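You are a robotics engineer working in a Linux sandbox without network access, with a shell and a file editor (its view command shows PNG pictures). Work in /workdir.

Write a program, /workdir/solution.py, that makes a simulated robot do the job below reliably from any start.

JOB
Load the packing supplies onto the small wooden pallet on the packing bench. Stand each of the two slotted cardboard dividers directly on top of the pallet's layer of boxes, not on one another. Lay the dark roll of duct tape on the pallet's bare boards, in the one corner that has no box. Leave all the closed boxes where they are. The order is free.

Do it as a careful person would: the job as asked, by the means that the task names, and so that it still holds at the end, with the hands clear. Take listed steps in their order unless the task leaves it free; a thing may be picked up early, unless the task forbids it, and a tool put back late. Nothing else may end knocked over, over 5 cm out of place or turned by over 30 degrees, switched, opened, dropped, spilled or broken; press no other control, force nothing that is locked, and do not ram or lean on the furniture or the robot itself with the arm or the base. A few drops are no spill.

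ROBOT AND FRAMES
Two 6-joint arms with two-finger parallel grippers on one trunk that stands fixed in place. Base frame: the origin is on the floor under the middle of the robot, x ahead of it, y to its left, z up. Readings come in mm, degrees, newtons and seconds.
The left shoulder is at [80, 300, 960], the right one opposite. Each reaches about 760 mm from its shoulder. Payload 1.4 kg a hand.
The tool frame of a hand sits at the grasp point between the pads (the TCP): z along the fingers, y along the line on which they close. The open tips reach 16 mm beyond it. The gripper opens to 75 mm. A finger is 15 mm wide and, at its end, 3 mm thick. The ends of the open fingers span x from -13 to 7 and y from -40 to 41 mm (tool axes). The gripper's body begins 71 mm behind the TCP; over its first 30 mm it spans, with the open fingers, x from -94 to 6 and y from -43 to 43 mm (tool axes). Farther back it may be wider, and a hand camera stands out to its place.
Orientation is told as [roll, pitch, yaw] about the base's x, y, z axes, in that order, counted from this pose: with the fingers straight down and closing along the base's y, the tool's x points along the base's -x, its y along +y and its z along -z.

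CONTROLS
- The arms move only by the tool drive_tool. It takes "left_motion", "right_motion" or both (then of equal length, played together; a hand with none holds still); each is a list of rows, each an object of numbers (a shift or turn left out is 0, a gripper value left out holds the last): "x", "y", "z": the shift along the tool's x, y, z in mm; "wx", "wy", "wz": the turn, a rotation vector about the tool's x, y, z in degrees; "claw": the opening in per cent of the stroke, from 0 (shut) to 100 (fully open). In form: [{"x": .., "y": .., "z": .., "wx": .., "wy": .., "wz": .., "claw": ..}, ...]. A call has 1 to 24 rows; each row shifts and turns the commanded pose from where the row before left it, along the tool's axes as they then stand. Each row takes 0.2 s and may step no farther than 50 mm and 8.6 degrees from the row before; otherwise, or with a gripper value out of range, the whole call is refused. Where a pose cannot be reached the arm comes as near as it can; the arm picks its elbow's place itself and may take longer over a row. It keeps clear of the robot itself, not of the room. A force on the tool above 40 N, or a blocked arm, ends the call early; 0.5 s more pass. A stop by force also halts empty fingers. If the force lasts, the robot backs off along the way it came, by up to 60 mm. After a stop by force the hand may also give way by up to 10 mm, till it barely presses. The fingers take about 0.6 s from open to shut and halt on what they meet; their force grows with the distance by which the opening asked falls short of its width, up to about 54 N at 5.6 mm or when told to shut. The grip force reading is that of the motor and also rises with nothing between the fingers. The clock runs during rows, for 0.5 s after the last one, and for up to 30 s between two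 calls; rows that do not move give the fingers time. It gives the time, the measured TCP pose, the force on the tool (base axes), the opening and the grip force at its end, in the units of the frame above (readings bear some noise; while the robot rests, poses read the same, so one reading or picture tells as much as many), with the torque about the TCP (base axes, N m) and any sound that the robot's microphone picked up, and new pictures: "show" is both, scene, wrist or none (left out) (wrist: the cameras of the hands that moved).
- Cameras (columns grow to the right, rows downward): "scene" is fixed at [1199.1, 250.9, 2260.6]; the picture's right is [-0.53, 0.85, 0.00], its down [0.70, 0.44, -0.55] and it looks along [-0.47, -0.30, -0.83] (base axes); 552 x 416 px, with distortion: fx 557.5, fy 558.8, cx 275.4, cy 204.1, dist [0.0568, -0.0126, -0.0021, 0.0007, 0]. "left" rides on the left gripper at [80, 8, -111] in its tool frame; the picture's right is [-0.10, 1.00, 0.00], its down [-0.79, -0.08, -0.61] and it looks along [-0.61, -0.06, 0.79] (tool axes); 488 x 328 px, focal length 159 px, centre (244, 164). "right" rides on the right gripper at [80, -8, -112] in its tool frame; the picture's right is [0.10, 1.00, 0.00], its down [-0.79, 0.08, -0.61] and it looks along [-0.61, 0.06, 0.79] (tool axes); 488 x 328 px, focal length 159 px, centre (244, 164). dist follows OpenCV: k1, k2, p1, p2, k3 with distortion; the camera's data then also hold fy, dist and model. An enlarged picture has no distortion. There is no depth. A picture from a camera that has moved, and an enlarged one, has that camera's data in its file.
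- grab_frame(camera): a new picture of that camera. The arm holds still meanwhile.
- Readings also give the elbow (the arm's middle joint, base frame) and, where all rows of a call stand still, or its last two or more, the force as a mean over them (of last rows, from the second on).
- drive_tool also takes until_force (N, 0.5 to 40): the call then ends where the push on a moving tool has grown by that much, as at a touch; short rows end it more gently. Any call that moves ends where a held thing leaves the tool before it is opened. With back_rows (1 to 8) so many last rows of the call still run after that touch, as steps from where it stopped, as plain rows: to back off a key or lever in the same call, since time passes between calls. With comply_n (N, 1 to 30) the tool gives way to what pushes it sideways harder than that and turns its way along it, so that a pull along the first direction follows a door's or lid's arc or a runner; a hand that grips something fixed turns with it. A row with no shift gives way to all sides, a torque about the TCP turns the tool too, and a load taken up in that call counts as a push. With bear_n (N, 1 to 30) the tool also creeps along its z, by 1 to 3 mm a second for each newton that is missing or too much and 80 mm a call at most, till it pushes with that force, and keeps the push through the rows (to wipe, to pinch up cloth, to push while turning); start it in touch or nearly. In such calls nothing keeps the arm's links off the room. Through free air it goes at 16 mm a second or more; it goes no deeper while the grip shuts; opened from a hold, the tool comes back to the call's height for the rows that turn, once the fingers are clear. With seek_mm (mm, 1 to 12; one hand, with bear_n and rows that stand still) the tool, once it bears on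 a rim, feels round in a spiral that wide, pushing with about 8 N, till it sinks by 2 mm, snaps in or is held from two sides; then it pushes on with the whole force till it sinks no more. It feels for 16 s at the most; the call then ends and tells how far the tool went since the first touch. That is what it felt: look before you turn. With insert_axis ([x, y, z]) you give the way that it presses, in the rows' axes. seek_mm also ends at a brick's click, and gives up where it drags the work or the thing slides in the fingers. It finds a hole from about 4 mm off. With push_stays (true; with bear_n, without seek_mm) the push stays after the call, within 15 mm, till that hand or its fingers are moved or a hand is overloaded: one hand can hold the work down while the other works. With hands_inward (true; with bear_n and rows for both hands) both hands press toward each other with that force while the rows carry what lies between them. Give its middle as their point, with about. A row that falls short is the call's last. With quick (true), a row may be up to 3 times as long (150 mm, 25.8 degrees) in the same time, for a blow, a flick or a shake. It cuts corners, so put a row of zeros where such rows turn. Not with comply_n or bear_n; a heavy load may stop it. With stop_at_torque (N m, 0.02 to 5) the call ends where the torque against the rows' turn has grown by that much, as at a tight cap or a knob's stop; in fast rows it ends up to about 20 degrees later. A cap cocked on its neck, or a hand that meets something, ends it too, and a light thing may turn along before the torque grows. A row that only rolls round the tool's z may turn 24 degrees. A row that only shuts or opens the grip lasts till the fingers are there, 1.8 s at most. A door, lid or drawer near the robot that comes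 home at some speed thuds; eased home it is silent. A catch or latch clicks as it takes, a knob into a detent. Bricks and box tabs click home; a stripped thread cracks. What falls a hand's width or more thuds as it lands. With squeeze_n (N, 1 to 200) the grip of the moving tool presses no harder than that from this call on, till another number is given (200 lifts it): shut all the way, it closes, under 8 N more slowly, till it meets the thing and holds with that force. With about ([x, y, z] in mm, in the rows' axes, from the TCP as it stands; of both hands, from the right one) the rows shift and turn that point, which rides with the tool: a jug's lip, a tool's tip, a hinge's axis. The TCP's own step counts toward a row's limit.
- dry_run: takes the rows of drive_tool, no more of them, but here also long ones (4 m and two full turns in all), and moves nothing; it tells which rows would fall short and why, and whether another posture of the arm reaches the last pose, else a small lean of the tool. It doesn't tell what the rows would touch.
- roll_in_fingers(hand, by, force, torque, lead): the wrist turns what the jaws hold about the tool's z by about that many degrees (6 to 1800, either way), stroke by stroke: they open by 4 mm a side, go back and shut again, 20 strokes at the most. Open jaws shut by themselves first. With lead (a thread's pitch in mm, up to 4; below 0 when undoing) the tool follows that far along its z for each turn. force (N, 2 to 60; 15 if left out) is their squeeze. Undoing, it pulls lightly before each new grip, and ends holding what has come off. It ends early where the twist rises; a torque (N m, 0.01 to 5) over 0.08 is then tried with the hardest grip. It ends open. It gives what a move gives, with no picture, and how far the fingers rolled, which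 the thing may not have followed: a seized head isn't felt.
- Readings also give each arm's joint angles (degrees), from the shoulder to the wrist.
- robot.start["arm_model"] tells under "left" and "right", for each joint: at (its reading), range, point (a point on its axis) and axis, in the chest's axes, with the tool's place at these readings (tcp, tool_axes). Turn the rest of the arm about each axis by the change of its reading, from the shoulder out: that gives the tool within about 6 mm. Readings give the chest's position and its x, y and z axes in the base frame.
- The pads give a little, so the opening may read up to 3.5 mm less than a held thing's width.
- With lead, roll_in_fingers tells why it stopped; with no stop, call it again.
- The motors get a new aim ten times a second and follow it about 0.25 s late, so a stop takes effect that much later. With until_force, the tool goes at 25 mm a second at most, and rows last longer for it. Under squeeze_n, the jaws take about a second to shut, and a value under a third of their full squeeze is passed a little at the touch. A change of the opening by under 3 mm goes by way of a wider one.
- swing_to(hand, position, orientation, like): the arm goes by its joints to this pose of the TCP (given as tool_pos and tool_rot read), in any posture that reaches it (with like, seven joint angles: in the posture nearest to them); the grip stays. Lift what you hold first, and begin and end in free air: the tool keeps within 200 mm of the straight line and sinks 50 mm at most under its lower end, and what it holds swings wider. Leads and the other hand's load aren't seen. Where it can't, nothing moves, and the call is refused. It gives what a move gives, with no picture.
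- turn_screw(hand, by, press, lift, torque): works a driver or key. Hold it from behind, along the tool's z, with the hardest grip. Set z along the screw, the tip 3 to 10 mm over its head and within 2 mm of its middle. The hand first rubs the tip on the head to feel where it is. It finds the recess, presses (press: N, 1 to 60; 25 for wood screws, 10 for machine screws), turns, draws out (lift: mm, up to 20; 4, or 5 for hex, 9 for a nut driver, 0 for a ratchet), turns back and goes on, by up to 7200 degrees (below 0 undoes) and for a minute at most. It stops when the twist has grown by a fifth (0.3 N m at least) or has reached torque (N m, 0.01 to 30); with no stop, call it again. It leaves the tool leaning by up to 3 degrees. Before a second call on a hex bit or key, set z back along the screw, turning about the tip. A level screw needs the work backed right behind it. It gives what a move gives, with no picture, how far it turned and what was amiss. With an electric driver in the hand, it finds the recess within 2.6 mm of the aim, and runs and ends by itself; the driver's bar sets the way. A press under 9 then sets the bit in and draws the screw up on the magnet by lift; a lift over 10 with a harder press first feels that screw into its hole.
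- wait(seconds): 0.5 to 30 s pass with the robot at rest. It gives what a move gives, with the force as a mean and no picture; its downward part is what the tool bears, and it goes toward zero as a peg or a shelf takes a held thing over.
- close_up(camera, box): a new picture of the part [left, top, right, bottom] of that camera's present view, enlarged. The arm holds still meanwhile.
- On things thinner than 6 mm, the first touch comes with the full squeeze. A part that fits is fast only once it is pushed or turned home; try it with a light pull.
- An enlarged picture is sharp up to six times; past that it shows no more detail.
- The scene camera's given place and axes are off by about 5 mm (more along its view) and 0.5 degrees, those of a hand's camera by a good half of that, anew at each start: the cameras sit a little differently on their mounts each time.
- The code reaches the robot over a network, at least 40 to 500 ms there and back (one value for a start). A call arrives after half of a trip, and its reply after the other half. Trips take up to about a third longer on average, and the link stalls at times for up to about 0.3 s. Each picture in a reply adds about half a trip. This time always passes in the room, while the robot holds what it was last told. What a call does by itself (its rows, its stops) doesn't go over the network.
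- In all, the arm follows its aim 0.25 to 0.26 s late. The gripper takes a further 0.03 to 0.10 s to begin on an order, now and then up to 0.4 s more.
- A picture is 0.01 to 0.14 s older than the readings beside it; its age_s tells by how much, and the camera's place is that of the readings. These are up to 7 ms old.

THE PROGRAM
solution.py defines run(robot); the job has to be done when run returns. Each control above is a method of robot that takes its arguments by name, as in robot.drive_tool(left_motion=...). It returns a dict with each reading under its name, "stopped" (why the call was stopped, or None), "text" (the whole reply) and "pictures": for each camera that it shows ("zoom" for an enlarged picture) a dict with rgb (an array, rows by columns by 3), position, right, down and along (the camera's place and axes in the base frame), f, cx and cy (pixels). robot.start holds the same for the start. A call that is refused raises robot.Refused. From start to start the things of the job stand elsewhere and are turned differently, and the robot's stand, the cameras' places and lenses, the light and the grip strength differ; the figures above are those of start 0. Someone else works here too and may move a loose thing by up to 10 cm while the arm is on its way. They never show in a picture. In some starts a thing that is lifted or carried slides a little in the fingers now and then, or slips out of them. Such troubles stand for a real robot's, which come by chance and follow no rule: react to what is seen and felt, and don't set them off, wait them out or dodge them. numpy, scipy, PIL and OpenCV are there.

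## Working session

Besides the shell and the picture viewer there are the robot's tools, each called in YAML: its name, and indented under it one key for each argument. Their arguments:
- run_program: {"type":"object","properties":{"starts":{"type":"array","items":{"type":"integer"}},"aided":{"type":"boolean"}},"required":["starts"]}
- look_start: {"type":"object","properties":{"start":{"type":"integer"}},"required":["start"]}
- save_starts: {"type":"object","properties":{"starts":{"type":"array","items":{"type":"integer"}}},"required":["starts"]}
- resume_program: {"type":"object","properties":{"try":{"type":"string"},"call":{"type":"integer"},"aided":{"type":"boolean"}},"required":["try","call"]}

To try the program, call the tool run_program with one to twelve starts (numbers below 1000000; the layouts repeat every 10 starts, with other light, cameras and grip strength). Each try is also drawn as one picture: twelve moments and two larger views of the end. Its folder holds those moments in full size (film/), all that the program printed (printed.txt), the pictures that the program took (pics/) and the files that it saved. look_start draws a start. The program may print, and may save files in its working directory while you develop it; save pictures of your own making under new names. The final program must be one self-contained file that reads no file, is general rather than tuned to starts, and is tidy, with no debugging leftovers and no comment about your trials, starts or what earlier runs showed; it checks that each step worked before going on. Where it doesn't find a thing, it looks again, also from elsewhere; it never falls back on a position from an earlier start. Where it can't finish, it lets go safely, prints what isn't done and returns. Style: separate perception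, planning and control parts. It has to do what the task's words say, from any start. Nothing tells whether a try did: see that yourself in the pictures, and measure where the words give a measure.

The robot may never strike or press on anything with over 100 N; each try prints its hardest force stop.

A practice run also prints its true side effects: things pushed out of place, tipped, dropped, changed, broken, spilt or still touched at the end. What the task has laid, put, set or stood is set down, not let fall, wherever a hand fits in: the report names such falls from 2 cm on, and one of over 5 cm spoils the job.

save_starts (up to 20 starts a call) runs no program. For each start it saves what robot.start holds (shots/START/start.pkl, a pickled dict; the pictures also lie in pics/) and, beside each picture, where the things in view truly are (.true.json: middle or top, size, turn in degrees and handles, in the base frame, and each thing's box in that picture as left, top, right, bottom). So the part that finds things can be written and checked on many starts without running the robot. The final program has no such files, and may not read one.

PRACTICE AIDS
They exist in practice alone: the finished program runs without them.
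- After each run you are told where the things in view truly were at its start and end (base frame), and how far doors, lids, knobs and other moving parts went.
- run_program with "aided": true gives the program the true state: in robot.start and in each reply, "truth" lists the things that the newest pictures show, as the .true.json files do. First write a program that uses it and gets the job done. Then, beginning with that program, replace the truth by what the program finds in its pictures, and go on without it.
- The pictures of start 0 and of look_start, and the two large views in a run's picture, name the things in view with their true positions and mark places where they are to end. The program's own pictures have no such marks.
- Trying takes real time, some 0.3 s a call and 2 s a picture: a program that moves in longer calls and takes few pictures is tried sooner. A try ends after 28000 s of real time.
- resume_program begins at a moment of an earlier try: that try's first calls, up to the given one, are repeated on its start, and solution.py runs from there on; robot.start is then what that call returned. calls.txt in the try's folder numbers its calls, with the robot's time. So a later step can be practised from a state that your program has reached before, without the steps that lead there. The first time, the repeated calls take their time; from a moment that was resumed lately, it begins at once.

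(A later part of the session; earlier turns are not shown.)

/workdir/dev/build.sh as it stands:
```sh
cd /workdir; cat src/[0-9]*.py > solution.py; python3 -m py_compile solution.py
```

View /workdir/dev/ends.png

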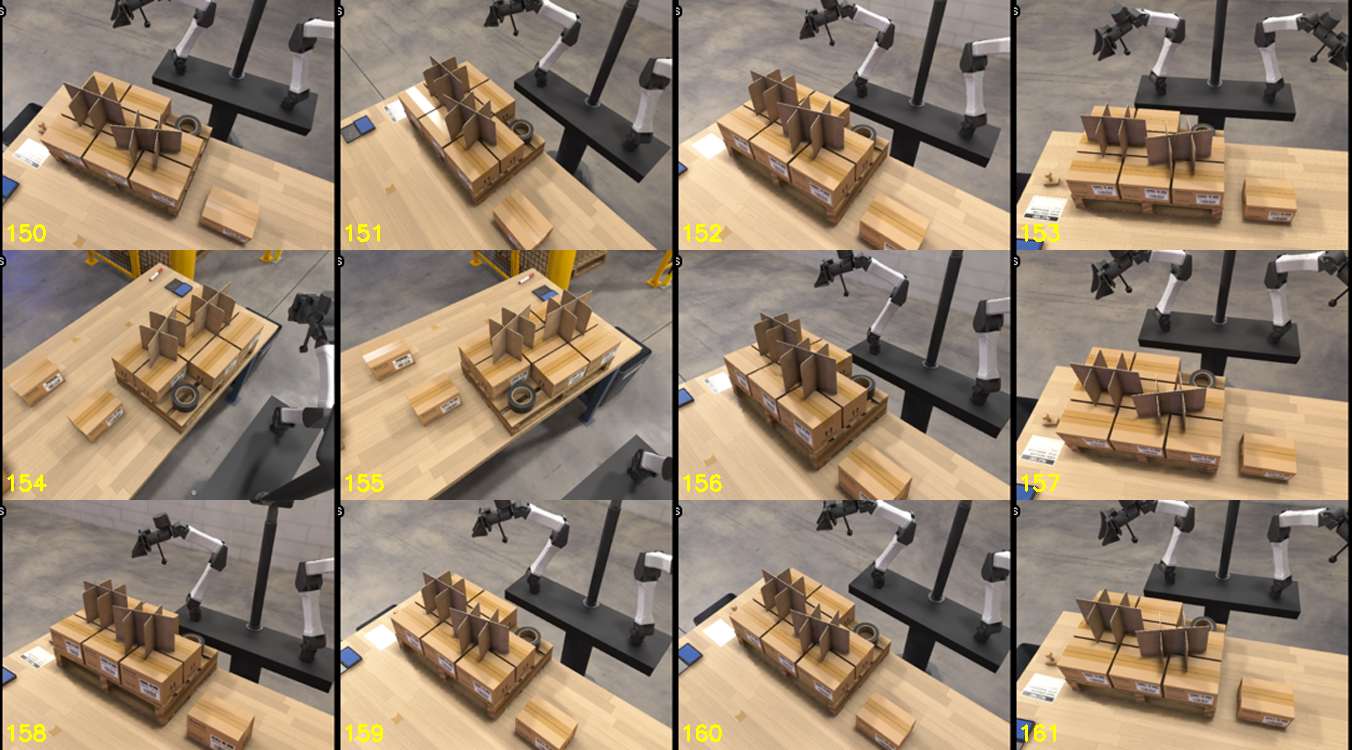

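View /workdir/runs/036_start159/film.png

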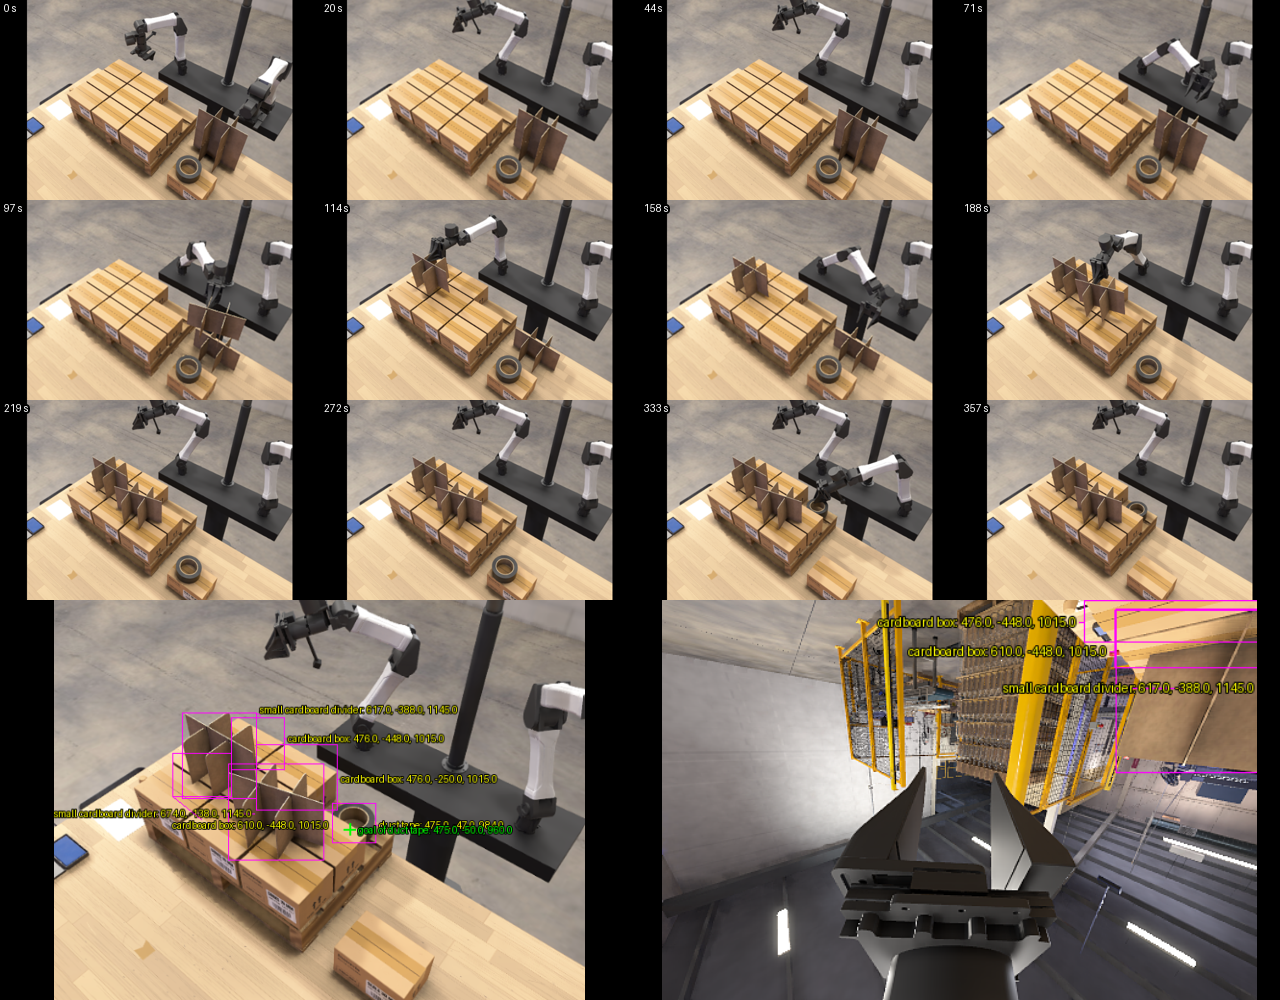

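View /workdir/runs/036_start160/film.png

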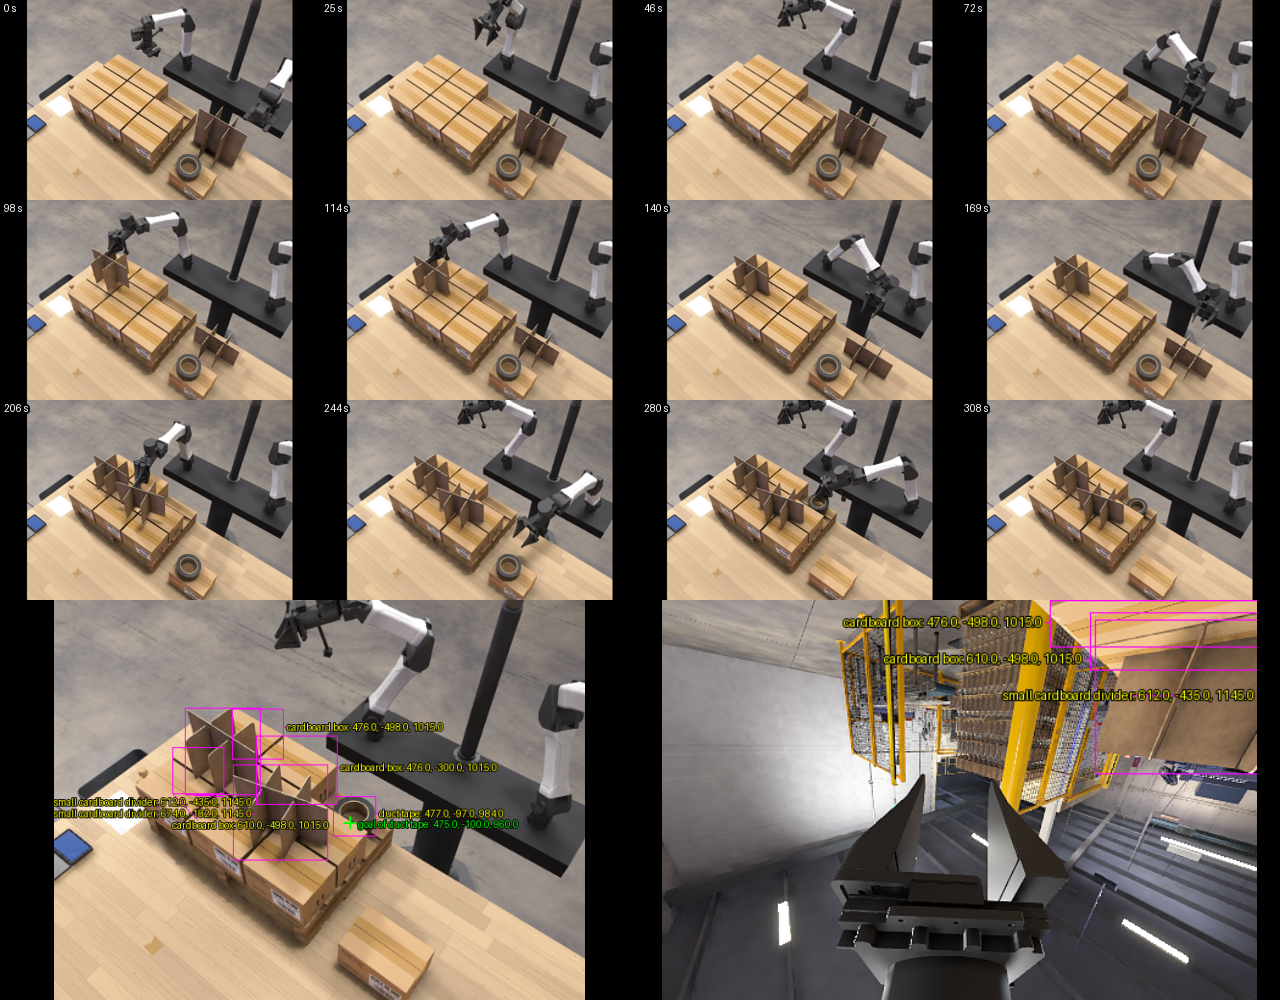

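run_program:
  starts: [162,163,164,165,166,167,168,169,170,171,172,173]
  aided: false

```text
start 162: the program ran to its end; ended at 300 s after 220 calls; force stops 0; side effects: none; picture: runs/037_start162/film.png
truly, at the start (base frame, mm): small cardboard divider middle [520.0, 230.0, 1085.0], turned -90.0 degrees; pallet stack top [610.0, -250.0, 1070.0], turned -90.0 degrees; small cardboard divider middle [520.0, 229.0, 935.0], turned -90.0 degrees; duct tape middle [743.0, 231.0, 994.0], turned 18.0 degrees; free pallet corner top [475.0, -50.0, 960.0], turned -90.0 degrees; cardboard box middle [476.0, -448.0, 1015.0], turned -90.0 degrees; cardboard box middle [476.0, -250.0, 1015.0], turned -90.0 degrees; cardboard box middle [610.0, -448.0, 1015.0], turned -90.0 degrees; cardboard box middle [610.0, -250.0, 1015.0], turned -91.0 degrees; small wooden pallet middle [610.0, -250.0, 910.0], turned -90.0 degrees; cardboard box middle [730.0, 230.0, 915.0], turned -90.0 degrees
truly, at the end (base frame, mm): small cardboard divider middle [611.0, -386.0, 1145.0], turned -90.0 degrees; pallet stack top [610.0, -250.0, 1070.0], turned -90.0 degrees; small cardboard divider middle [674.0, -138.0, 1145.0], turned -74.0 degrees; duct tape middle [475.0, -49.0, 984.0], turned -15.0 degrees; free pallet corner top [475.0, -50.0, 960.0], turned -90.0 degrees; cardboard box middle [476.0, -448.0, 1015.0], turned -90.0 degrees; cardboard box middle [476.0, -250.0, 1015.0], turned -90.0 degrees; cardboard box middle [610.0, -448.0, 1015.0], turned -90.0 degrees
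truly, parts that move: right case flap turns from 0 (shut) to 165 (open) degrees: 125 at the start, 125 to 125 on the way, 125 at the end
Done: both dividers stand on the boxes and the tape lies in the free corner.

start 163: the program ran to its end; ended at 356 s after 216 calls; force stops 0; side effects: none; picture: runs/037_start163/film.png
truly, at the start (base frame, mm): small cardboard divider middle [520.0, 230.0, 1085.0], turned -90.0 degrees; pallet stack top [610.0, -250.0, 1070.0], turned -90.0 degrees; small cardboard divider middle [520.0, 229.0, 935.0], turned -90.0 degrees; duct tape middle [732.0, 255.0, 994.0], turned -14.0 degrees; free pallet corner top [475.0, -50.0, 960.0], turned -90.0 degrees; cardboard box middle [476.0, -448.0, 1015.0], turned -90.0 degrees; cardboard box middle [476.0, -250.0, 1015.0], turned -90.0 degrees; cardboard box middle [610.0, -448.0, 1015.0], turned -90.0 degrees; cardboard box middle [610.0, -250.0, 1015.0], turned -91.0 degrees; small wooden pallet middle [610.0, -250.0, 910.0], turned -90.0 degrees; cardboard box middle [730.0, 230.0, 915.0], turned -90.0 degrees
truly, at the end (base frame, mm): small cardboard divider middle [616.0, -388.0, 1145.0], turned -90.0 degrees; small cardboard divider middle [670.0, -137.0, 1145.0], turned -74.0 degrees; duct tape middle [474.0, -49.0, 984.0], turned -47.0 degrees; cardboard box middle [476.0, -448.0, 1015.0], turned -90.0 degrees; cardboard box middle [476.0, -250.0, 1015.0], turned -90.0 degrees; cardboard box middle [610.0, -448.0, 1015.0], turned -90.0 degrees
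truly, parts that move: right case flap turns from 0 (shut) to 165 (open) degrees: 125 at the start, 125 to 125 on the way, 125 at the end
Done: both dividers stand on the boxes and the tape lies in the free corner.

start 164: the program ran to its end; ended at 339 s after 243 calls; force stops 0; side effects: none; picture: runs/037_start164/film.png
truly, at the start (base frame, mm): small cardboard divider middle [470.0, 180.0, 1085.0], turned -90.0 degrees; pallet stack top [560.0, -300.0, 1070.0], turned -90.0 degrees; small cardboard divider middle [470.0, 179.0, 935.0], turned -90.0 degrees; duct tape middle [684.0, 214.0, 994.0], turned 73.0 degrees; free pallet corner top [425.0, -100.0, 960.0], turned -90.0 degrees; cardboard box middle [426.0, -498.0, 1015.0], turned -90.0 degrees; cardboard box middle [426.0, -300.0, 1015.0], turned -90.0 degrees; cardboard box middle [560.0, -498.0, 1015.0], turned -90.0 degrees; cardboard box middle [560.0, -300.0, 1015.0], turned -91.0 degrees; small wooden pallet middle [560.0, -300.0, 910.0], turned -90.0 degrees; cardboard box middle [680.0, 180.0, 915.0], turned -90.0 degrees
truly, at the end (base frame, mm): small cardboard divider middle [568.0, -438.0, 1145.0], turned -91.0 degrees; small cardboard divider middle [626.0, -187.0, 1145.0], turned -75.0 degrees; duct tape middle [429.0, -98.0, 984.0], turned 35.0 degrees; cardboard box middle [426.0, -498.0, 1015.0], turned -90.0 degrees; cardboard box middle [426.0, -300.0, 1015.0], turned -90.0 degrees; cardboard box middle [560.0, -498.0, 1015.0], turned -90.0 degrees; cardboard box middle [560.0, -300.0, 1015.0], turned -91.0 degrees
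truly, parts that move: right case flap turns from 0 (shut) to 165 (open) degrees: 125 at the start, 125 to 125 on the way, 125 at the end
Setback: the divider is not where it was.
Done: both dividers stand on the boxes and the tape lies in the free corner.

start 165: the program ran to its end; ended at 450 s after 276 calls; force stops 0; side effects: none; picture: runs/037_start165/film.png
truly, at the start (base frame, mm): small cardboard divider middle [570.0, 180.0, 1085.0], turned -90.0 degrees; pallet stack top [660.0, -300.0, 1070.0], turned -90.0 degrees; small cardboard divider middle [570.0, 179.0, 935.0], turned -90.0 degrees; duct tape middle [776.0, 200.0, 994.0], turned -90.0 degrees; free pallet corner top [525.0, -100.0, 960.0], turned -90.0 degrees; cardboard box middle [526.0, -300.0, 1015.0], turned -90.0 degrees; cardboard box middle [526.0, -498.0, 1015.0], turned -90.0 degrees; small wooden pallet middle [660.0, -300.0, 910.0], turned -90.0 degrees; cardboard box middle [660.0, -300.0, 1015.0], turned -91.0 degrees; cardboard box middle [780.0, 180.0, 915.0], turned -90.0 degrees; cardboard box middle [660.0, -498.0, 1015.0], turned -90.0 degrees; cardboard box middle [660.0, -102.0, 1015.0], turned -90.0 degrees
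truly, at the end (base frame, mm): small cardboard divider middle [666.0, -436.0, 1145.0], turned -89.0 degrees; small cardboard divider middle [726.0, -185.0, 1145.0], turned -74.0 degrees; duct tape middle [776.0, 200.0, 994.0], turned -90.0 degrees; free pallet corner top [525.0, -100.0, 960.0], turned -90.0 degrees; cardboard box middle [526.0, -498.0, 1015.0], turned -90.0 degrees; cardboard box middle [526.0, -300.0, 1015.0], turned -90.0 degrees
truly, parts that move: right case flap turns from 0 (shut) to 165 (open) degrees: 125 at the start, 125 to 125 on the way, 125 at the end
Setback: the tape is not where it was.
Setback: the tape is not where it was.
Setback: the tape is not where it was.
Setback: the tape is not where it was.
Setback: the tape is not where it was.
Setback: the tape is not where it was.
Setback: the tape is not where it was.
Setback: the tape is not where it was.
Not done: tape not in its place.

start 166: the program ran to its end; ended at 299 s after 233 calls; force stops 0; side effects: none; picture: runs/037_start166/film.png
truly, at the start (base frame, mm): small cardboard divider middle [520.0, 230.0, 1085.0], turned -90.0 degrees; pallet stack top [610.0, -250.0, 1070.0], turned -90.0 degrees; small cardboard divider middle [520.0, 229.0, 935.0], turned -90.0 degrees; duct tape middle [722.0, 276.0, 994.0], turned -94.0 degrees; free pallet corner top [475.0, -50.0, 960.0], turned -90.0 degrees; cardboard box middle [476.0, -448.0, 1015.0], turned -90.0 degrees; cardboard box middle [476.0, -250.0, 1015.0], turned -90.0 degrees; cardboard box middle [610.0, -448.0, 1015.0], turned -90.0 degrees; cardboard box middle [610.0, -250.0, 1015.0], turned -91.0 degrees; small wooden pallet middle [610.0, -250.0, 910.0], turned -90.0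 degrees; cardboard box middle [730.0, 230.0, 915.0], turned -90.0 degrees
truly, at the end (base frame, mm): small cardboard divider middle [616.0, -388.0, 1145.0], turned -91.0 degrees; small cardboard divider middle [670.0, -138.0, 1145.0], turned -75.0 degrees; duct tape middle [476.0, -43.0, 984.0], turned -128.0 degrees; free pallet corner top [475.0, -50.0, 960.0], turned -90.0 degrees; cardboard box middle [476.0, -448.0, 1015.0], turned -90.0 degrees; cardboard box middle [476.0, -250.0, 1015.0], turned -90.0 degrees; cardboard box middle [610.0, -448.0, 1015.0], turned -90.0 degrees
truly, parts that move: right case flap turns from 0 (shut) to 165 (open) degrees: 125 at the start, 125 to 125 on the way, 125 at the end
Done: both dividers stand on the boxes and the tape lies in the free corner.

start 167: the program ran to its end; ended at 305 s after 220 calls; force stops 0; side effects: none; picture: runs/037_start167/film.png
truly, at the start (base frame, mm): small cardboard divider middle [520.0, 230.0, 1085.0], turned -90.0 degrees; pallet stack top [610.0, -250.0, 1070.0], turned -90.0 degrees; small cardboard divider middle [520.0, 229.0, 935.0], turned -90.0 degrees; duct tape middle [716.0, 182.0, 994.0], turned -91.0 degrees; free pallet corner top [475.0, -50.0, 960.0], turned -90.0 degrees; cardboard box middle [476.0, -448.0, 1015.0], turned -90.0 degrees; cardboard box middle [476.0, -250.0, 1015.0], turned -90.0 degrees; cardboard box middle [610.0, -448.0, 1015.0], turned -90.0 degrees; cardboard box middle [610.0, -250.0, 1015.0], turned -91.0 degrees; small wooden pallet middle [610.0, -250.0, 910.0], turned -90.0 degrees; cardboard box middle [730.0, 230.0, 915.0], turned -90.0 degrees
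truly, at the end (base frame, mm): small cardboard divider middle [613.0, -389.0, 1145.0], turned -90.0 degrees; small cardboard divider middle [666.0, -143.0, 1145.0], turned -76.0 degrees; duct tape middle [477.0, -46.0, 984.0], turned -118.0 degrees; free pallet corner top [475.0, -50.0, 960.0], turned -90.0 degrees; cardboard box middle [476.0, -448.0, 1015.0], turned -90.0 degrees; cardboard box middle [476.0, -250.0, 1015.0], turned -90.0 degrees; cardboard box middle [610.0, -448.0, 1015.0], turned -90.0 degrees
Done: both dividers stand on the boxes and the tape lies in the free corner.

start 168: the program ran to its end; ended at 363 s after 218 calls; force stops 0; side effects: none; picture: runs/037_start168/film.png
truly, at the start (base frame, mm): small cardboard divider middle [470.0, 180.0, 1085.0], turned -90.0 degrees; pallet stack top [560.0, -300.0, 1070.0], turned -90.0 degrees; small cardboard divider middle [470.0, 179.0, 935.0], turned -90.0 degrees; duct tape middle [682.0, 201.0, 994.0], turned -6.0 degrees; free pallet corner top [425.0, -100.0, 960.0], turned -90.0 degrees; cardboard box middle [426.0, -498.0, 1015.0], turned -90.0 degrees; cardboard box middle [426.0, -300.0, 1015.0], turned -90.0 degrees; cardboard box middle [560.0, -498.0, 1015.0], turned -90.0 degrees; cardboard box middle [560.0, -300.0, 1015.0], turned -91.0 degrees; small wooden pallet middle [560.0, -300.0, 910.0], turned -90.0 degrees; cardboard box middle [680.0, 180.0, 915.0], turned -90.0 degrees
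truly, at the end (base frame, mm): small cardboard divider middle [568.0, -438.0, 1145.0], turned -90.0 degrees; small cardboard divider middle [619.0, -190.0, 1145.0], turned -75.0 degrees; duct tape middle [428.0, -99.0, 984.0], turned -51.0 degrees; cardboard box middle [426.0, -498.0, 1015.0], turned -90.0 degrees; cardboard box middle [426.0, -300.0, 1015.0], turned -90.0 degrees; cardboard box middle [560.0, -498.0, 1015.0], turned -90.0 degrees; cardboard box middle [560.0, -300.0, 1015.0], turned -91.0 degrees
truly, parts that move: right case flap turns from 0 (shut) to 165 (open) degrees: 125 at the start, 125 to 125 on the way, 125 at the end
Done: both dividers stand on the boxes and the tape lies in the free corner.

start 169: the program ran to its end; ended at 392 s after 276 calls; force stops 0; side effects: none; picture: runs/037_start169/film.png
truly, at the start (base frame, mm): small cardboard divider middle [520.0, 230.0, 1085.0], turned -90.0 degrees; pallet stack top [610.0, -250.0, 1070.0], turned -90.0 degrees; small cardboard divider middle [520.0, 229.0, 935.0], turned -90.0 degrees; duct tape middle [727.0, 205.0, 994.0], turned 93.0 degrees; free pallet corner top [475.0, -50.0, 960.0], turned -90.0 degrees; cardboard box middle [476.0, -448.0, 1015.0], turned -90.0 degrees; cardboard box middle [476.0, -250.0, 1015.0], turned -90.0 degrees; cardboard box middle [610.0, -448.0, 1015.0], turned -90.0 degrees; cardboard box middle [610.0, -250.0, 1015.0], turned -91.0 degrees; small wooden pallet middle [610.0, -250.0, 910.0], turned -90.0 degrees; cardboard box middle [730.0, 230.0, 915.0], turned -90.0 degrees
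truly, at the end (base frame, mm): small cardboard divider middle [618.0, -390.0, 1145.0], turned -90.0 degrees; small cardboard divider middle [674.0, -138.0, 1145.0], turned -75.0 degrees; duct tape middle [479.0, -48.0, 984.0], turned 41.0 degrees; free pallet corner top [475.0, -50.0, 960.0], turned -90.0 degrees; cardboard box middle [476.0, -448.0, 1015.0], turned -90.0 degrees; cardboard box middle [476.0, -250.0, 1015.0], turned -90.0 degrees; cardboard box middle [610.0, -448.0, 1015.0], turned -90.0 degrees
truly, parts that move: right case flap turns from 0 (shut) to 165 (open) degrees: 125 at the start, 125 to 125 on the way, 125 at the end
The tape sits loosely in the fingers and is put back for a new grip.
Done: both dividers stand on the boxes and the tape lies in the free corner.

start 170: the program ran to its end; ended at 340 s after 222 calls; force stops 0; side effects: none; picture: runs/037_start170/film.png
truly, at the start (base frame, mm): small cardboard divider middle [520.0, 180.0, 1085.0], turned -90.0 degrees; pallet stack top [610.0, -300.0, 1070.0], turned -90.0 degrees; small cardboard divider middle [520.0, 179.0, 935.0], turned -90.0 degrees; duct tape middle [730.0, 151.0, 994.0], turned -3.0 degrees; free pallet corner top [475.0, -100.0, 960.0], turned -90.0 degrees; cardboard box middle [476.0, -498.0, 1015.0], turned -90.0 degrees; cardboard box middle [476.0, -300.0, 1015.0], turned -90.0 degrees; cardboard box middle [610.0, -498.0, 1015.0], turned -90.0 degrees; cardboard box middle [610.0, -300.0, 1015.0], turned -91.0 degrees; small wooden pallet middle [610.0, -300.0, 910.0], turned -90.0 degrees
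truly, at the end (base frame, mm): small cardboard divider middle [614.0, -436.0, 1145.0], turned -90.0 degrees; small cardboard divider middle [669.0, -190.0, 1145.0], turned -75.0 degrees; duct tape middle [481.0, -104.0, 984.0], turned -49.0 degrees; free pallet corner top [475.0, -100.0, 960.0], turned -90.0 degrees; cardboard box middle [476.0, -498.0, 1015.0], turned -90.0 degrees; cardboard box middle [476.0, -300.0, 1015.0], turned -90.0 degrees; cardboard box middle [610.0, -498.0, 1015.0], turned -90.0 degrees
Done: both dividers stand on the boxes and the tape lies in the free corner.

start 171: the program ran to its end; ended at 282 s after 226 calls; force stops 0; side effects: none; picture: runs/037_start171/film.png
truly, at the start (base frame, mm): small cardboard divider middle [520.0, 230.0, 1085.0], turned -90.0 degrees; pallet stack top [610.0, -250.0, 1070.0], turned -90.0 degrees; small cardboard divider middle [520.0, 229.0, 935.0], turned -90.0 degrees; duct tape middle [729.0, 265.0, 994.0], turned -75.0 degrees; free pallet corner top [475.0, -50.0, 960.0], turned -90.0 degrees; cardboard box middle [476.0, -448.0, 1015.0], turned -90.0 degrees; cardboard box middle [476.0, -250.0, 1015.0], turned -90.0 degrees; cardboard box middle [610.0, -448.0, 1015.0], turned -90.0 degrees; cardboard box middle [610.0, -250.0, 1015.0], turned -91.0 degrees; small wooden pallet middle [610.0, -250.0, 910.0], turned -90.0 degrees; cardboard box middle [730.0, 230.0, 915.0], turned -90.0 degrees
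truly, at the end (base frame, mm): small cardboard divider middle [617.0, -388.0, 1145.0], turned -90.0 degrees; small cardboard divider middle [671.0, -138.0, 1145.0], turned -74.0 degrees; duct tape middle [477.0, -48.0, 984.0], turned -117.0 degrees; free pallet corner top [475.0, -50.0, 960.0], turned -90.0 degrees; cardboard box middle [476.0, -448.0, 1015.0], turned -90.0 degrees; cardboard box middle [476.0, -250.0, 1015.0], turned -90.0 degrees; cardboard box middle [610.0, -448.0, 1015.0], turned -90.0 degrees
truly, parts that move: right case flap turns from 0 (shut) to 165 (open) degrees: 125 at the start, 125 to 125 on the way, 125 at the end
Done: both dividers stand on the boxes and the tape lies in the free corner.

start 172: the program ran to its end; ended at 284 s after 223 calls; force stops 0; side effects: none; picture: runs/037_start172/film.png
truly, at the start (base frame, mm): small cardboard divider middle [520.0, 230.0, 1085.0], turned -90.0 degrees; pallet stack top [610.0, -250.0, 1070.0], turned -90.0 degrees; small cardboard divider middle [520.0, 229.0, 935.0], turned -90.0 degrees; duct tape middle [743.0, 231.0, 994.0], turned 18.0 degrees; free pallet corner top [475.0, -50.0, 960.0], turned -90.0 degrees; cardboard box middle [476.0, -448.0, 1015.0], turned -90.0 degrees; cardboard box middle [476.0, -250.0, 1015.0], turned -90.0 degrees; cardboard box middle [610.0, -448.0, 1015.0], turned -90.0 degrees; cardboard box middle [610.0, -250.0, 1015.0], turned -91.0 degrees; small wooden pallet middle [610.0, -250.0, 910.0], turned -90.0 degrees; cardboard box middle [730.0, 230.0, 915.0], turned -90.0 degrees
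truly, at the end (base frame, mm): small cardboard divider middle [613.0, -390.0, 1145.0], turned -91.0 degrees; small cardboard divider middle [668.0, -142.0, 1145.0], turned -76.0 degrees; duct tape middle [477.0, -48.0, 984.0], turned -18.0 degrees; free pallet corner top [475.0, -50.0, 960.0], turned -90.0 degrees; cardboard box middle [476.0, -448.0, 1015.0], turned -90.0 degrees; cardboard box middle [476.0, -250.0, 1015.0], turned -90.0 degrees; cardboard box middle [610.0, -448.0, 1015.0], turned -90.0 degrees
truly, parts that move: right case flap turns from 0 (shut) to 165 (open) degrees: 125 at the start, 125 to 125 on the way, 125 at the end
Done: both dividers stand on the boxes and the tape lies in the free corner.

start 173: the program ran to its end; ended at 299 s after 221 calls; force stops 0; side effects: none; picture: runs/037_start173/film.png
truly, at the start (base frame, mm): small cardboard divider middle [520.0, 230.0, 1085.0], turned -90.0 degrees; pallet stack top [610.0, -250.0, 1070.0], turned -90.0 degrees; small cardboard divider middle [520.0, 229.0, 935.0], turned -90.0 degrees; duct tape middle [732.0, 255.0, 994.0], turned -14.0 degrees; free pallet corner top [475.0, -50.0, 960.0], turned -90.0 degrees; cardboard box middle [476.0, -448.0, 1015.0], turned -90.0 degrees; cardboard box middle [476.0, -250.0, 1015.0], turned -90.0 degrees; cardboard box middle [610.0, -448.0, 1015.0], turned -90.0 degrees; cardboard box middle [610.0, -250.0, 1015.0], turned -91.0 degrees; small wooden pallet middle [610.0, -250.0, 910.0], turned -90.0 degrees; cardboard box middle [730.0, 230.0, 915.0], turned -90.0 degrees
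truly, at the end (base frame, mm): small cardboard divider middle [615.0, -388.0, 1145.0], turned -90.0 degrees; small cardboard divider middle [674.0, -138.0, 1145.0], turned -75.0 degrees; duct tape middle [477.0, -49.0, 984.0], turned -52.0 degrees; free pallet corner top [475.0, -50.0, 960.0], turned -90.0 degrees; cardboard box middle [476.0, -448.0, 1015.0], turned -90.0 degrees; cardboard box middle [476.0, -250.0, 1015.0], turned -90.0 degrees; cardboard box middle [610.0, -448.0, 1015.0], turned -90.0 degrees
truly, parts that move: right case flap turns from 0 (shut) to 165 (open) degrees: 125 at the start, 125 to 125 on the way, 125 at the end
Done: both dividers stand on the boxes and the tape lies in the free corner.
```

View /workdir/runs/037_start165/film.png

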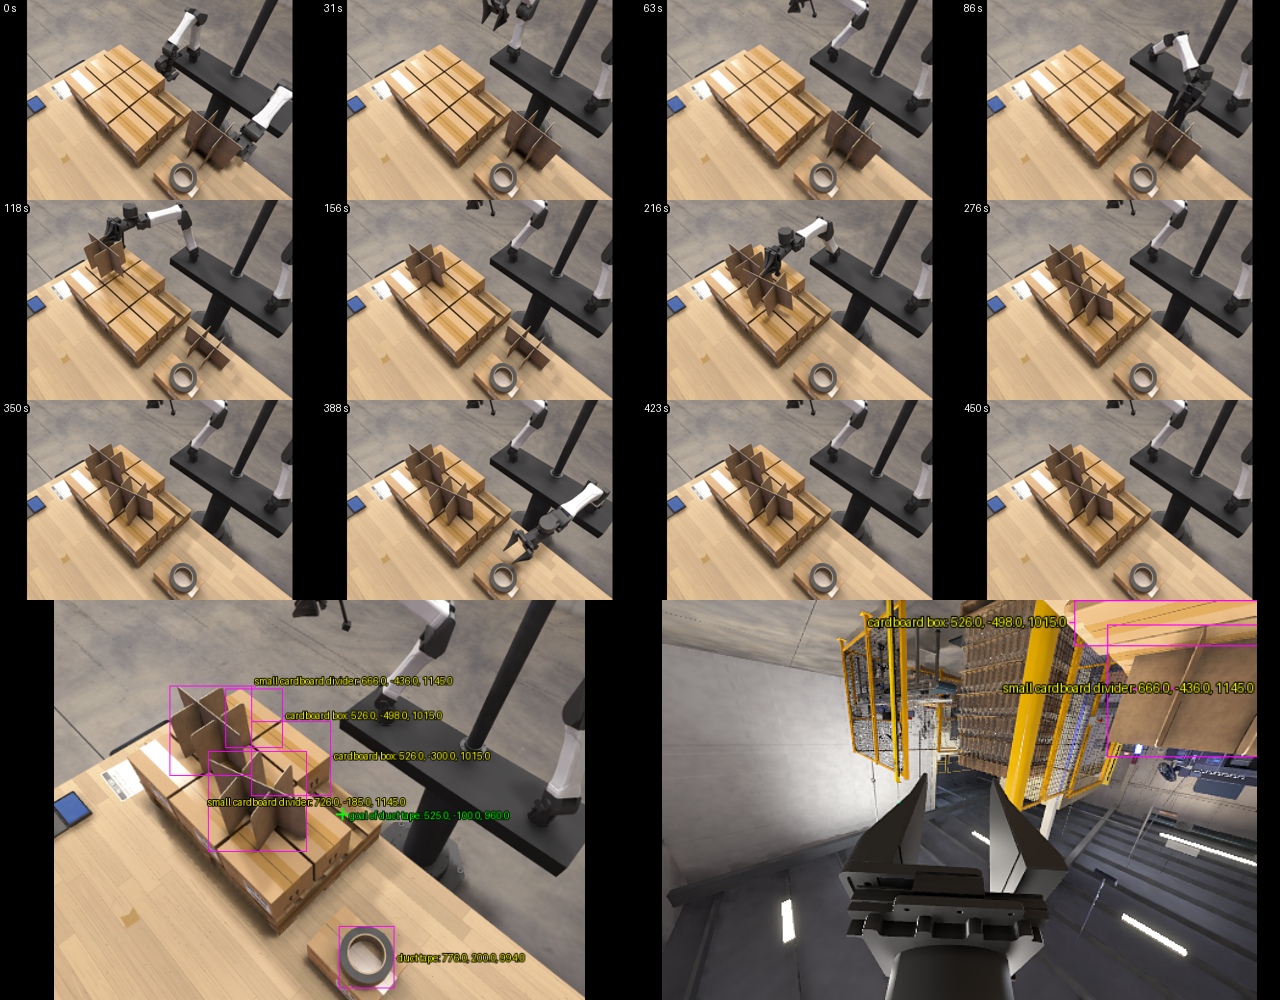

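```bash
cd /workdir && cp solution.py old/final_037.py && ls runs/037_start165/pics | grep png | tr '\n' ' '; sed -n 140,200p runs/037_start165/calls.txt | tr '\n' ';'; cat dev/mont.py; cat src/85_debug.py | cut -c1-250
```

```text
000_left.png 000_right.png 000_scene.png 010_scene.png 011_zoom.png 013_zoom.png 017_right.png 018_scene.png 019_zoom.png 026_left.png 029_left.png 033_scene.png 034_zoom.png 035_zoom.png 037_zoom.png 038_zoom.png 046_right.png 051_right.png 057_right.png 064_right.png 072_right.png 080_right.png 081_scene.png 082_zoom.png 086_right.png 087_scene.png 088_zoom.png 091_right.png 092_scene.png 093_zoom.png 115_scene.png 116_zoom.png 117_zoom.png 118_zoom.png 124_right.png 129_right.png 134_right.png 141_right.png 148_right.png 156_right.png 157_scene.png 158_zoom.png 162_right.png 163_scene.png 164_zoom.png 167_right.png 168_scene.png 169_zoom.png 188_scene.png 189_zoom.png 190_zoom.png 191_zoom.png 196_left.png 197_scene.png 198_zoom.png 202_scene.png 203_zoom.png 204_zoom.png 205_zoom.png 210_left.png 211_scene.png 212_zoom.png 216_scene.png 217_zoom.png 218_zoom.png 219_zoom.png 224_left.png 225_scene.png 226_zoom.png 230_scene.png 231_zoom.png 232_zoom.png 233_zoom.png 238_left.png 239_scene.png 240_zoom.png 244_scene.png 245_zoom.png 246_zoom.png 247_zoom.png 252_left.png 253_scene.png 254_zoom.png 258_scene.png 259_zoom.png 260_zoom.png 261_zoom.png 266_left.png 267_scene.png 268_zoom.png 272_scene.png 273_zoom.png 274_zoom.png 275_zoom.png 280_left.png 281_scene.png 282_zoom.png 286_scene.png 287_zoom.png 288_zoom.png 289_zoom.png 294_left.png 295_scene.png 296_zoom.png 300_scene.png 301_zoom.png 302_zoom.png 303_zoom.png 140 226.2 s wait;141 226.5 s grab_frame;142 227.3 s grab_frame;143 227.8 s close_up;144 229.7 s drive_tool;145 230.9 s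 drive_tool;146 231.9 s drive_tool;147 233.0 s drive_tool;148 234.1 s drive_tool;149 235.1 s drive_tool;150 236.2 s drive_tool;151 237.2 s drive_tool;152 238.2 s drive_tool;153 239.2 s drive_tool;154 240.6 s drive_tool;155 242.1 s drive_tool;156 243.6 s drive_tool;157 245.0 s drive_tool;158 247.6 s drive_tool;159 251.1 s drive_tool;160 252.2 s swing_to;161 252.6 s grab_frame;162 253.1 s close_up;163 254.0 s close_up;164 254.9 s close_up;165 257.1 s drive_tool;166 259.4 s drive_tool;167 264.1 s drive_tool;168 265.4 s wait;169 265.7 s grab_frame;170 266.6 s grab_frame;171 267.1 s close_up;172 270.7 s drive_tool;173 275.1 s drive_tool;174 276.2 s swing_to;175 276.5 s grab_frame;176 277.0 s close_up;177 277.8 s close_up;178 278.7 s close_up;179 280.5 s drive_tool;180 283.4 s drive_tool;181 287.3 s drive_tool;182 288.6 s wait;183 289.0 s grab_frame;184 289.9 s grab_frame;185 290.3 s close_up;186 294.1 s drive_tool;187 298.5 s drive_tool;188 299.5 s swing_to;189 299.9 s grab_frame;190 300.4 s close_up;191 301.3 s close_up;192 302.2 s close_up;193 304.6 s drive_tool;194 307.9 s drive_tool;195 312.1 s drive_tool;196 313.5 s wait;197 313.9 s grab_frame;198 314.8 s grab_frame;199 315.2 s close_up;200 319.0 s drive_tool;import cv2,sys,numpy as np,os
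def mont(ims,out,cols=3,scale=1.0,names=None):
    H=max(i.shape[0] for i in ims);W=max(i.shape[1] for i in ims)
    rows=-(-len(ims)//cols); M=np.zeros((rows*H,cols*W,3),np.uint8)
    for k,i in enumerate(ims):
        y,x=k//cols*H,k%cols*W; M[y:y+i.shape[0],x:x+i.shape[1]]=i
        if names: cv2.putText(M,names[k],(x+4,y+16),0,.5,(0,255,255),1)
    if scale!=1: M=cv2.resize(M,None,fx=scale,fy=scale,interpolation=cv2.INTER_AREA if scale<1 else cv2.INTER_CUBIC)
    cv2.imwrite(out,M)
if __name__=='__main__':
    fs=sys.argv[3:]
    mont([cv2.imread(f) for f in fs],'/workdir/dev/v.png',int(sys.argv[1]),float(sys.argv[2]),[f.split('/')[-3][-12:]+' '+os.path.basename(f)[:-4] for f in fs])
import pickle
np.set_printoptions(precision=1, suppress=True)
LOG = []
CLOCK = {}
def fmt(a):
    if isinstance(a, Fit): return f"<{a.pose.p} yaw {a.pose.yaw:.1f} tilt {a.pose.tilt:.1f} s {a.support:.2f} n {a.extent:.0f}>"
    if isinstance(a, (float, np.floating)): return f"{a:.2f}"
    if isinstance(a, list): return " ".join(fmt(x) for x in a)
    return str(a)
def debug(*a):
    with open("debug.txt", "a") as f: f.write(f"{CLOCK.get('t', 0):.0f} " + " ".join(fmt(x) for x in a) + "\n")
_print = print
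def print(*a): _print(*a); debug("PRINT", *a)
def overlay(view, items):
    im = view.rgb[:, :, ::-1].copy()
    for shape, pose, col in items:
        e = shape.seen_from(pose.local(view.pose.p)); e = e[view.depth(pose(middles(e))) > 15]
        for p, q in zip(view.project(pose(e[:, :3])), view.project(pose(e[:, 3:6]))):
            p, q = p + (q - p) * .25, p + (q - p) * .75
            if np.abs([p, q]).max() < 5000: cv2.line(im, tuple((p * 16).astype(int)), tuple((q * 16).astype(int)), col, 1, cv2.LINE_AA, 4)
    return im
def debug_fit(what, shape, guess, fit, view, hand=None):
    k = len(LOG); LOG.append(0)
    debug(what, k, getattr(shape, "name", "layer"), fit, "moved", fit.pose.p - guess.p, *(["tcp in thing", fit.pose.local(hand.pose.p)] if hand else []))
    cv2.imwrite(f"fit{k:03d}.jpg", overlay(view, [(shape, guess, (0, 0, 255)), (shape, fit.pose, (0, 255, 0))]))
def debug_truth(job, thing, hand):
    if not job.eyes.scene.link.robot.start.get("truth"): return
    r = job.eyes.scene.link.robot.close_up(camera="scene", box=job.eyes.scene.whole.window(hand.pose.p[None], 60))
    if r.get("truth"): debug("TRUE", [(o["centre"], o["yaw"], o["tilt"]) for o in r["truth"] if thing.name in o["name"]])
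def debug_grip(job, hand, thing, grip):
    debug("grip miss", thing.pose.local(hand.pose.p) - grip.pose.p, turn_vector(hand.pose.R @ (thing.pose @ grip.pose).R.T), "thing", thing.pose.p)
    debug_truth(job, thing, hand)


_drive0 = Hand._drive
def _drive1(self, rows, **o):
    try: _drive0(self, rows, **o)
    finally:
        r = self.link.readings
        CLOCK['t'] = r['time_s']
        with open("moves.txt", "a") as f: f.write(f"{r['time_s']} {self.side} n{len(rows)} true {self.pose.p} aim {self.arm.pose(self.command).p} op {self.opening} ff {self._reading('finger_force')} F {self._reading('contact_force')} q {self.joints.r
Hand._drive = _drive1
```

```bash
cd /workdir && sh dev/build.sh && P=runs/037_start165/pics && python3 dev/mont.py 3 1 $P/017_right.png $P/026_left.png $P/029_left.png $P/196_left.png $P/198_zoom.png $P/210_left.png
```

```text
(no output)
```

View /workdir/dev/v.png

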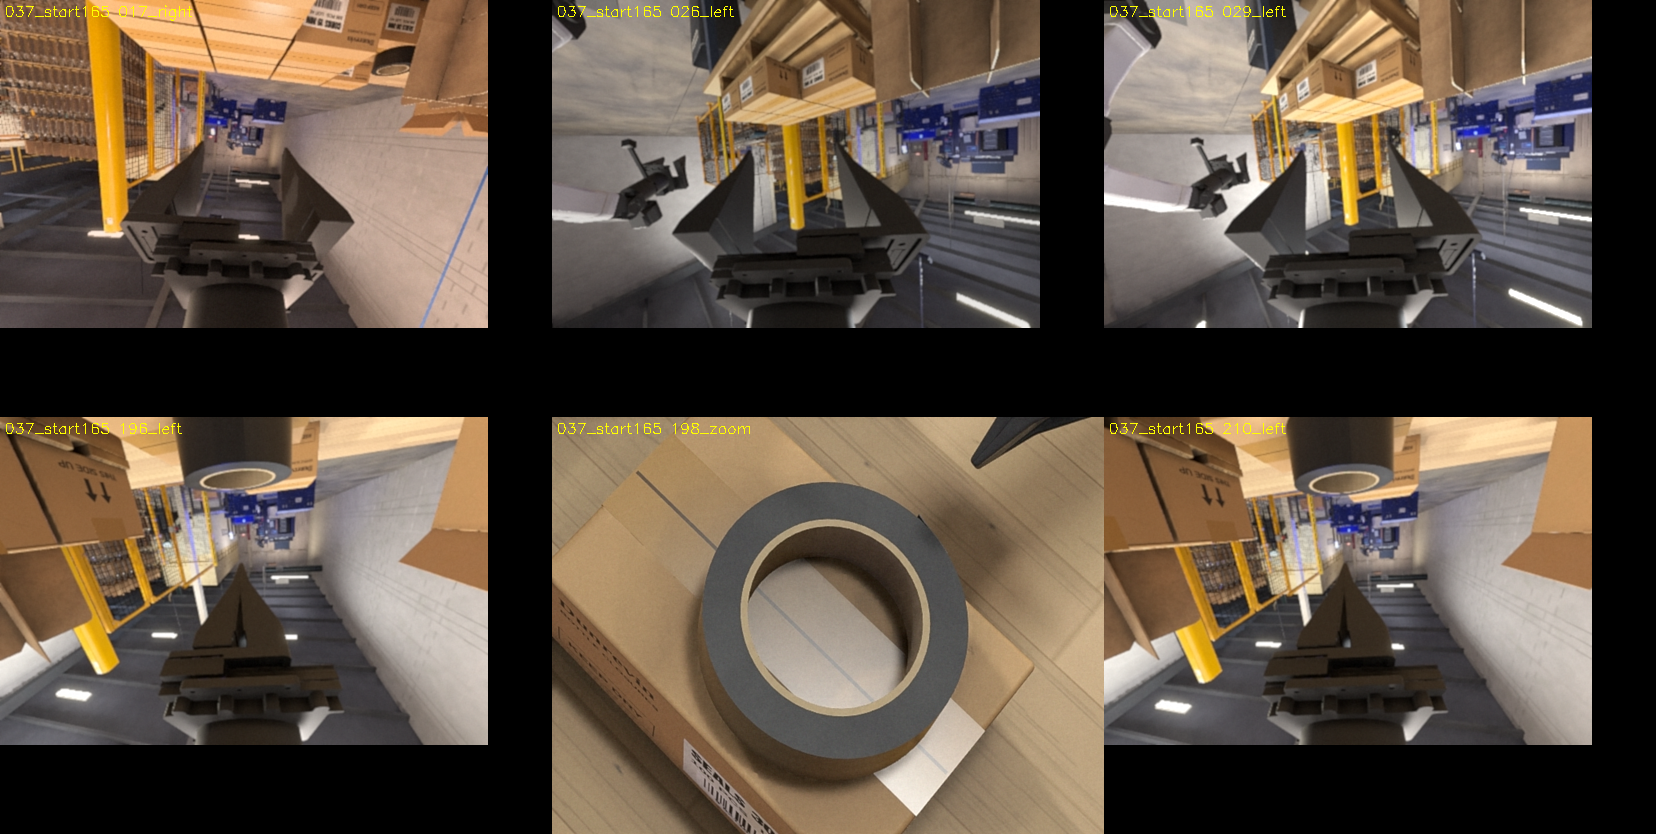

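run_program:
  starts: [165]
  aided: false

```text
start 165: the program ran to its end; ended at 494 s after 303 calls; force stops 0; side effects: none; picture: runs/038_start165/film.png
truly, at the start (base frame, mm): small cardboard divider middle [570.0, 180.0, 1085.0], turned -90.0 degrees; pallet stack top [660.0, -300.0, 1070.0], turned -90.0 degrees; small cardboard divider middle [570.0, 179.0, 935.0], turned -90.0 degrees; duct tape middle [776.0, 200.0, 994.0], turned -90.0 degrees; free pallet corner top [525.0, -100.0, 960.0], turned -90.0 degrees; cardboard box middle [526.0, -300.0, 1015.0], turned -90.0 degrees; cardboard box middle [526.0, -498.0, 1015.0], turned -90.0 degrees; small wooden pallet middle [660.0, -300.0, 910.0], turned -90.0 degrees; cardboard box middle [660.0, -300.0, 1015.0], turned -91.0 degrees; cardboard box middle [780.0, 180.0, 915.0], turned -90.0 degrees; cardboard box middle [660.0, -498.0, 1015.0], turned -90.0 degrees; cardboard box middle [660.0, -102.0, 1015.0], turned -90.0 degrees
truly, at the end (base frame, mm): small cardboard divider middle [664.0, -436.0, 1145.0], turned -90.0 degrees; small cardboard divider middle [724.0, -187.0, 1145.0], turned -74.0 degrees; duct tape middle [776.0, 200.0, 994.0], turned -90.0 degrees; free pallet corner top [525.0, -100.0, 960.0], turned -90.0 degrees; cardboard box middle [526.0, -498.0, 1015.0], turned -90.0 degrees; cardboard box middle [522.0, -301.0, 1015.0], turned -89.0 degrees
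truly, parts that move: right case flap turns from 0 (shut) to 165 (open) degrees: 125 at the start, 125 to 125 on the way, 125 at the end
Setback: the divider is not where it was.
Setback: the tape is not where it was.
Setback: the tape is not where it was.
Setback: the tape is not where it was.
Setback: the tape is not where it was.
Setback: the tape is not where it was.
Setback: the tape is not where it was.
Setback: the tape is not where it was.
Setback: the tape is not where it was.
Not done: tape not in its place.
```

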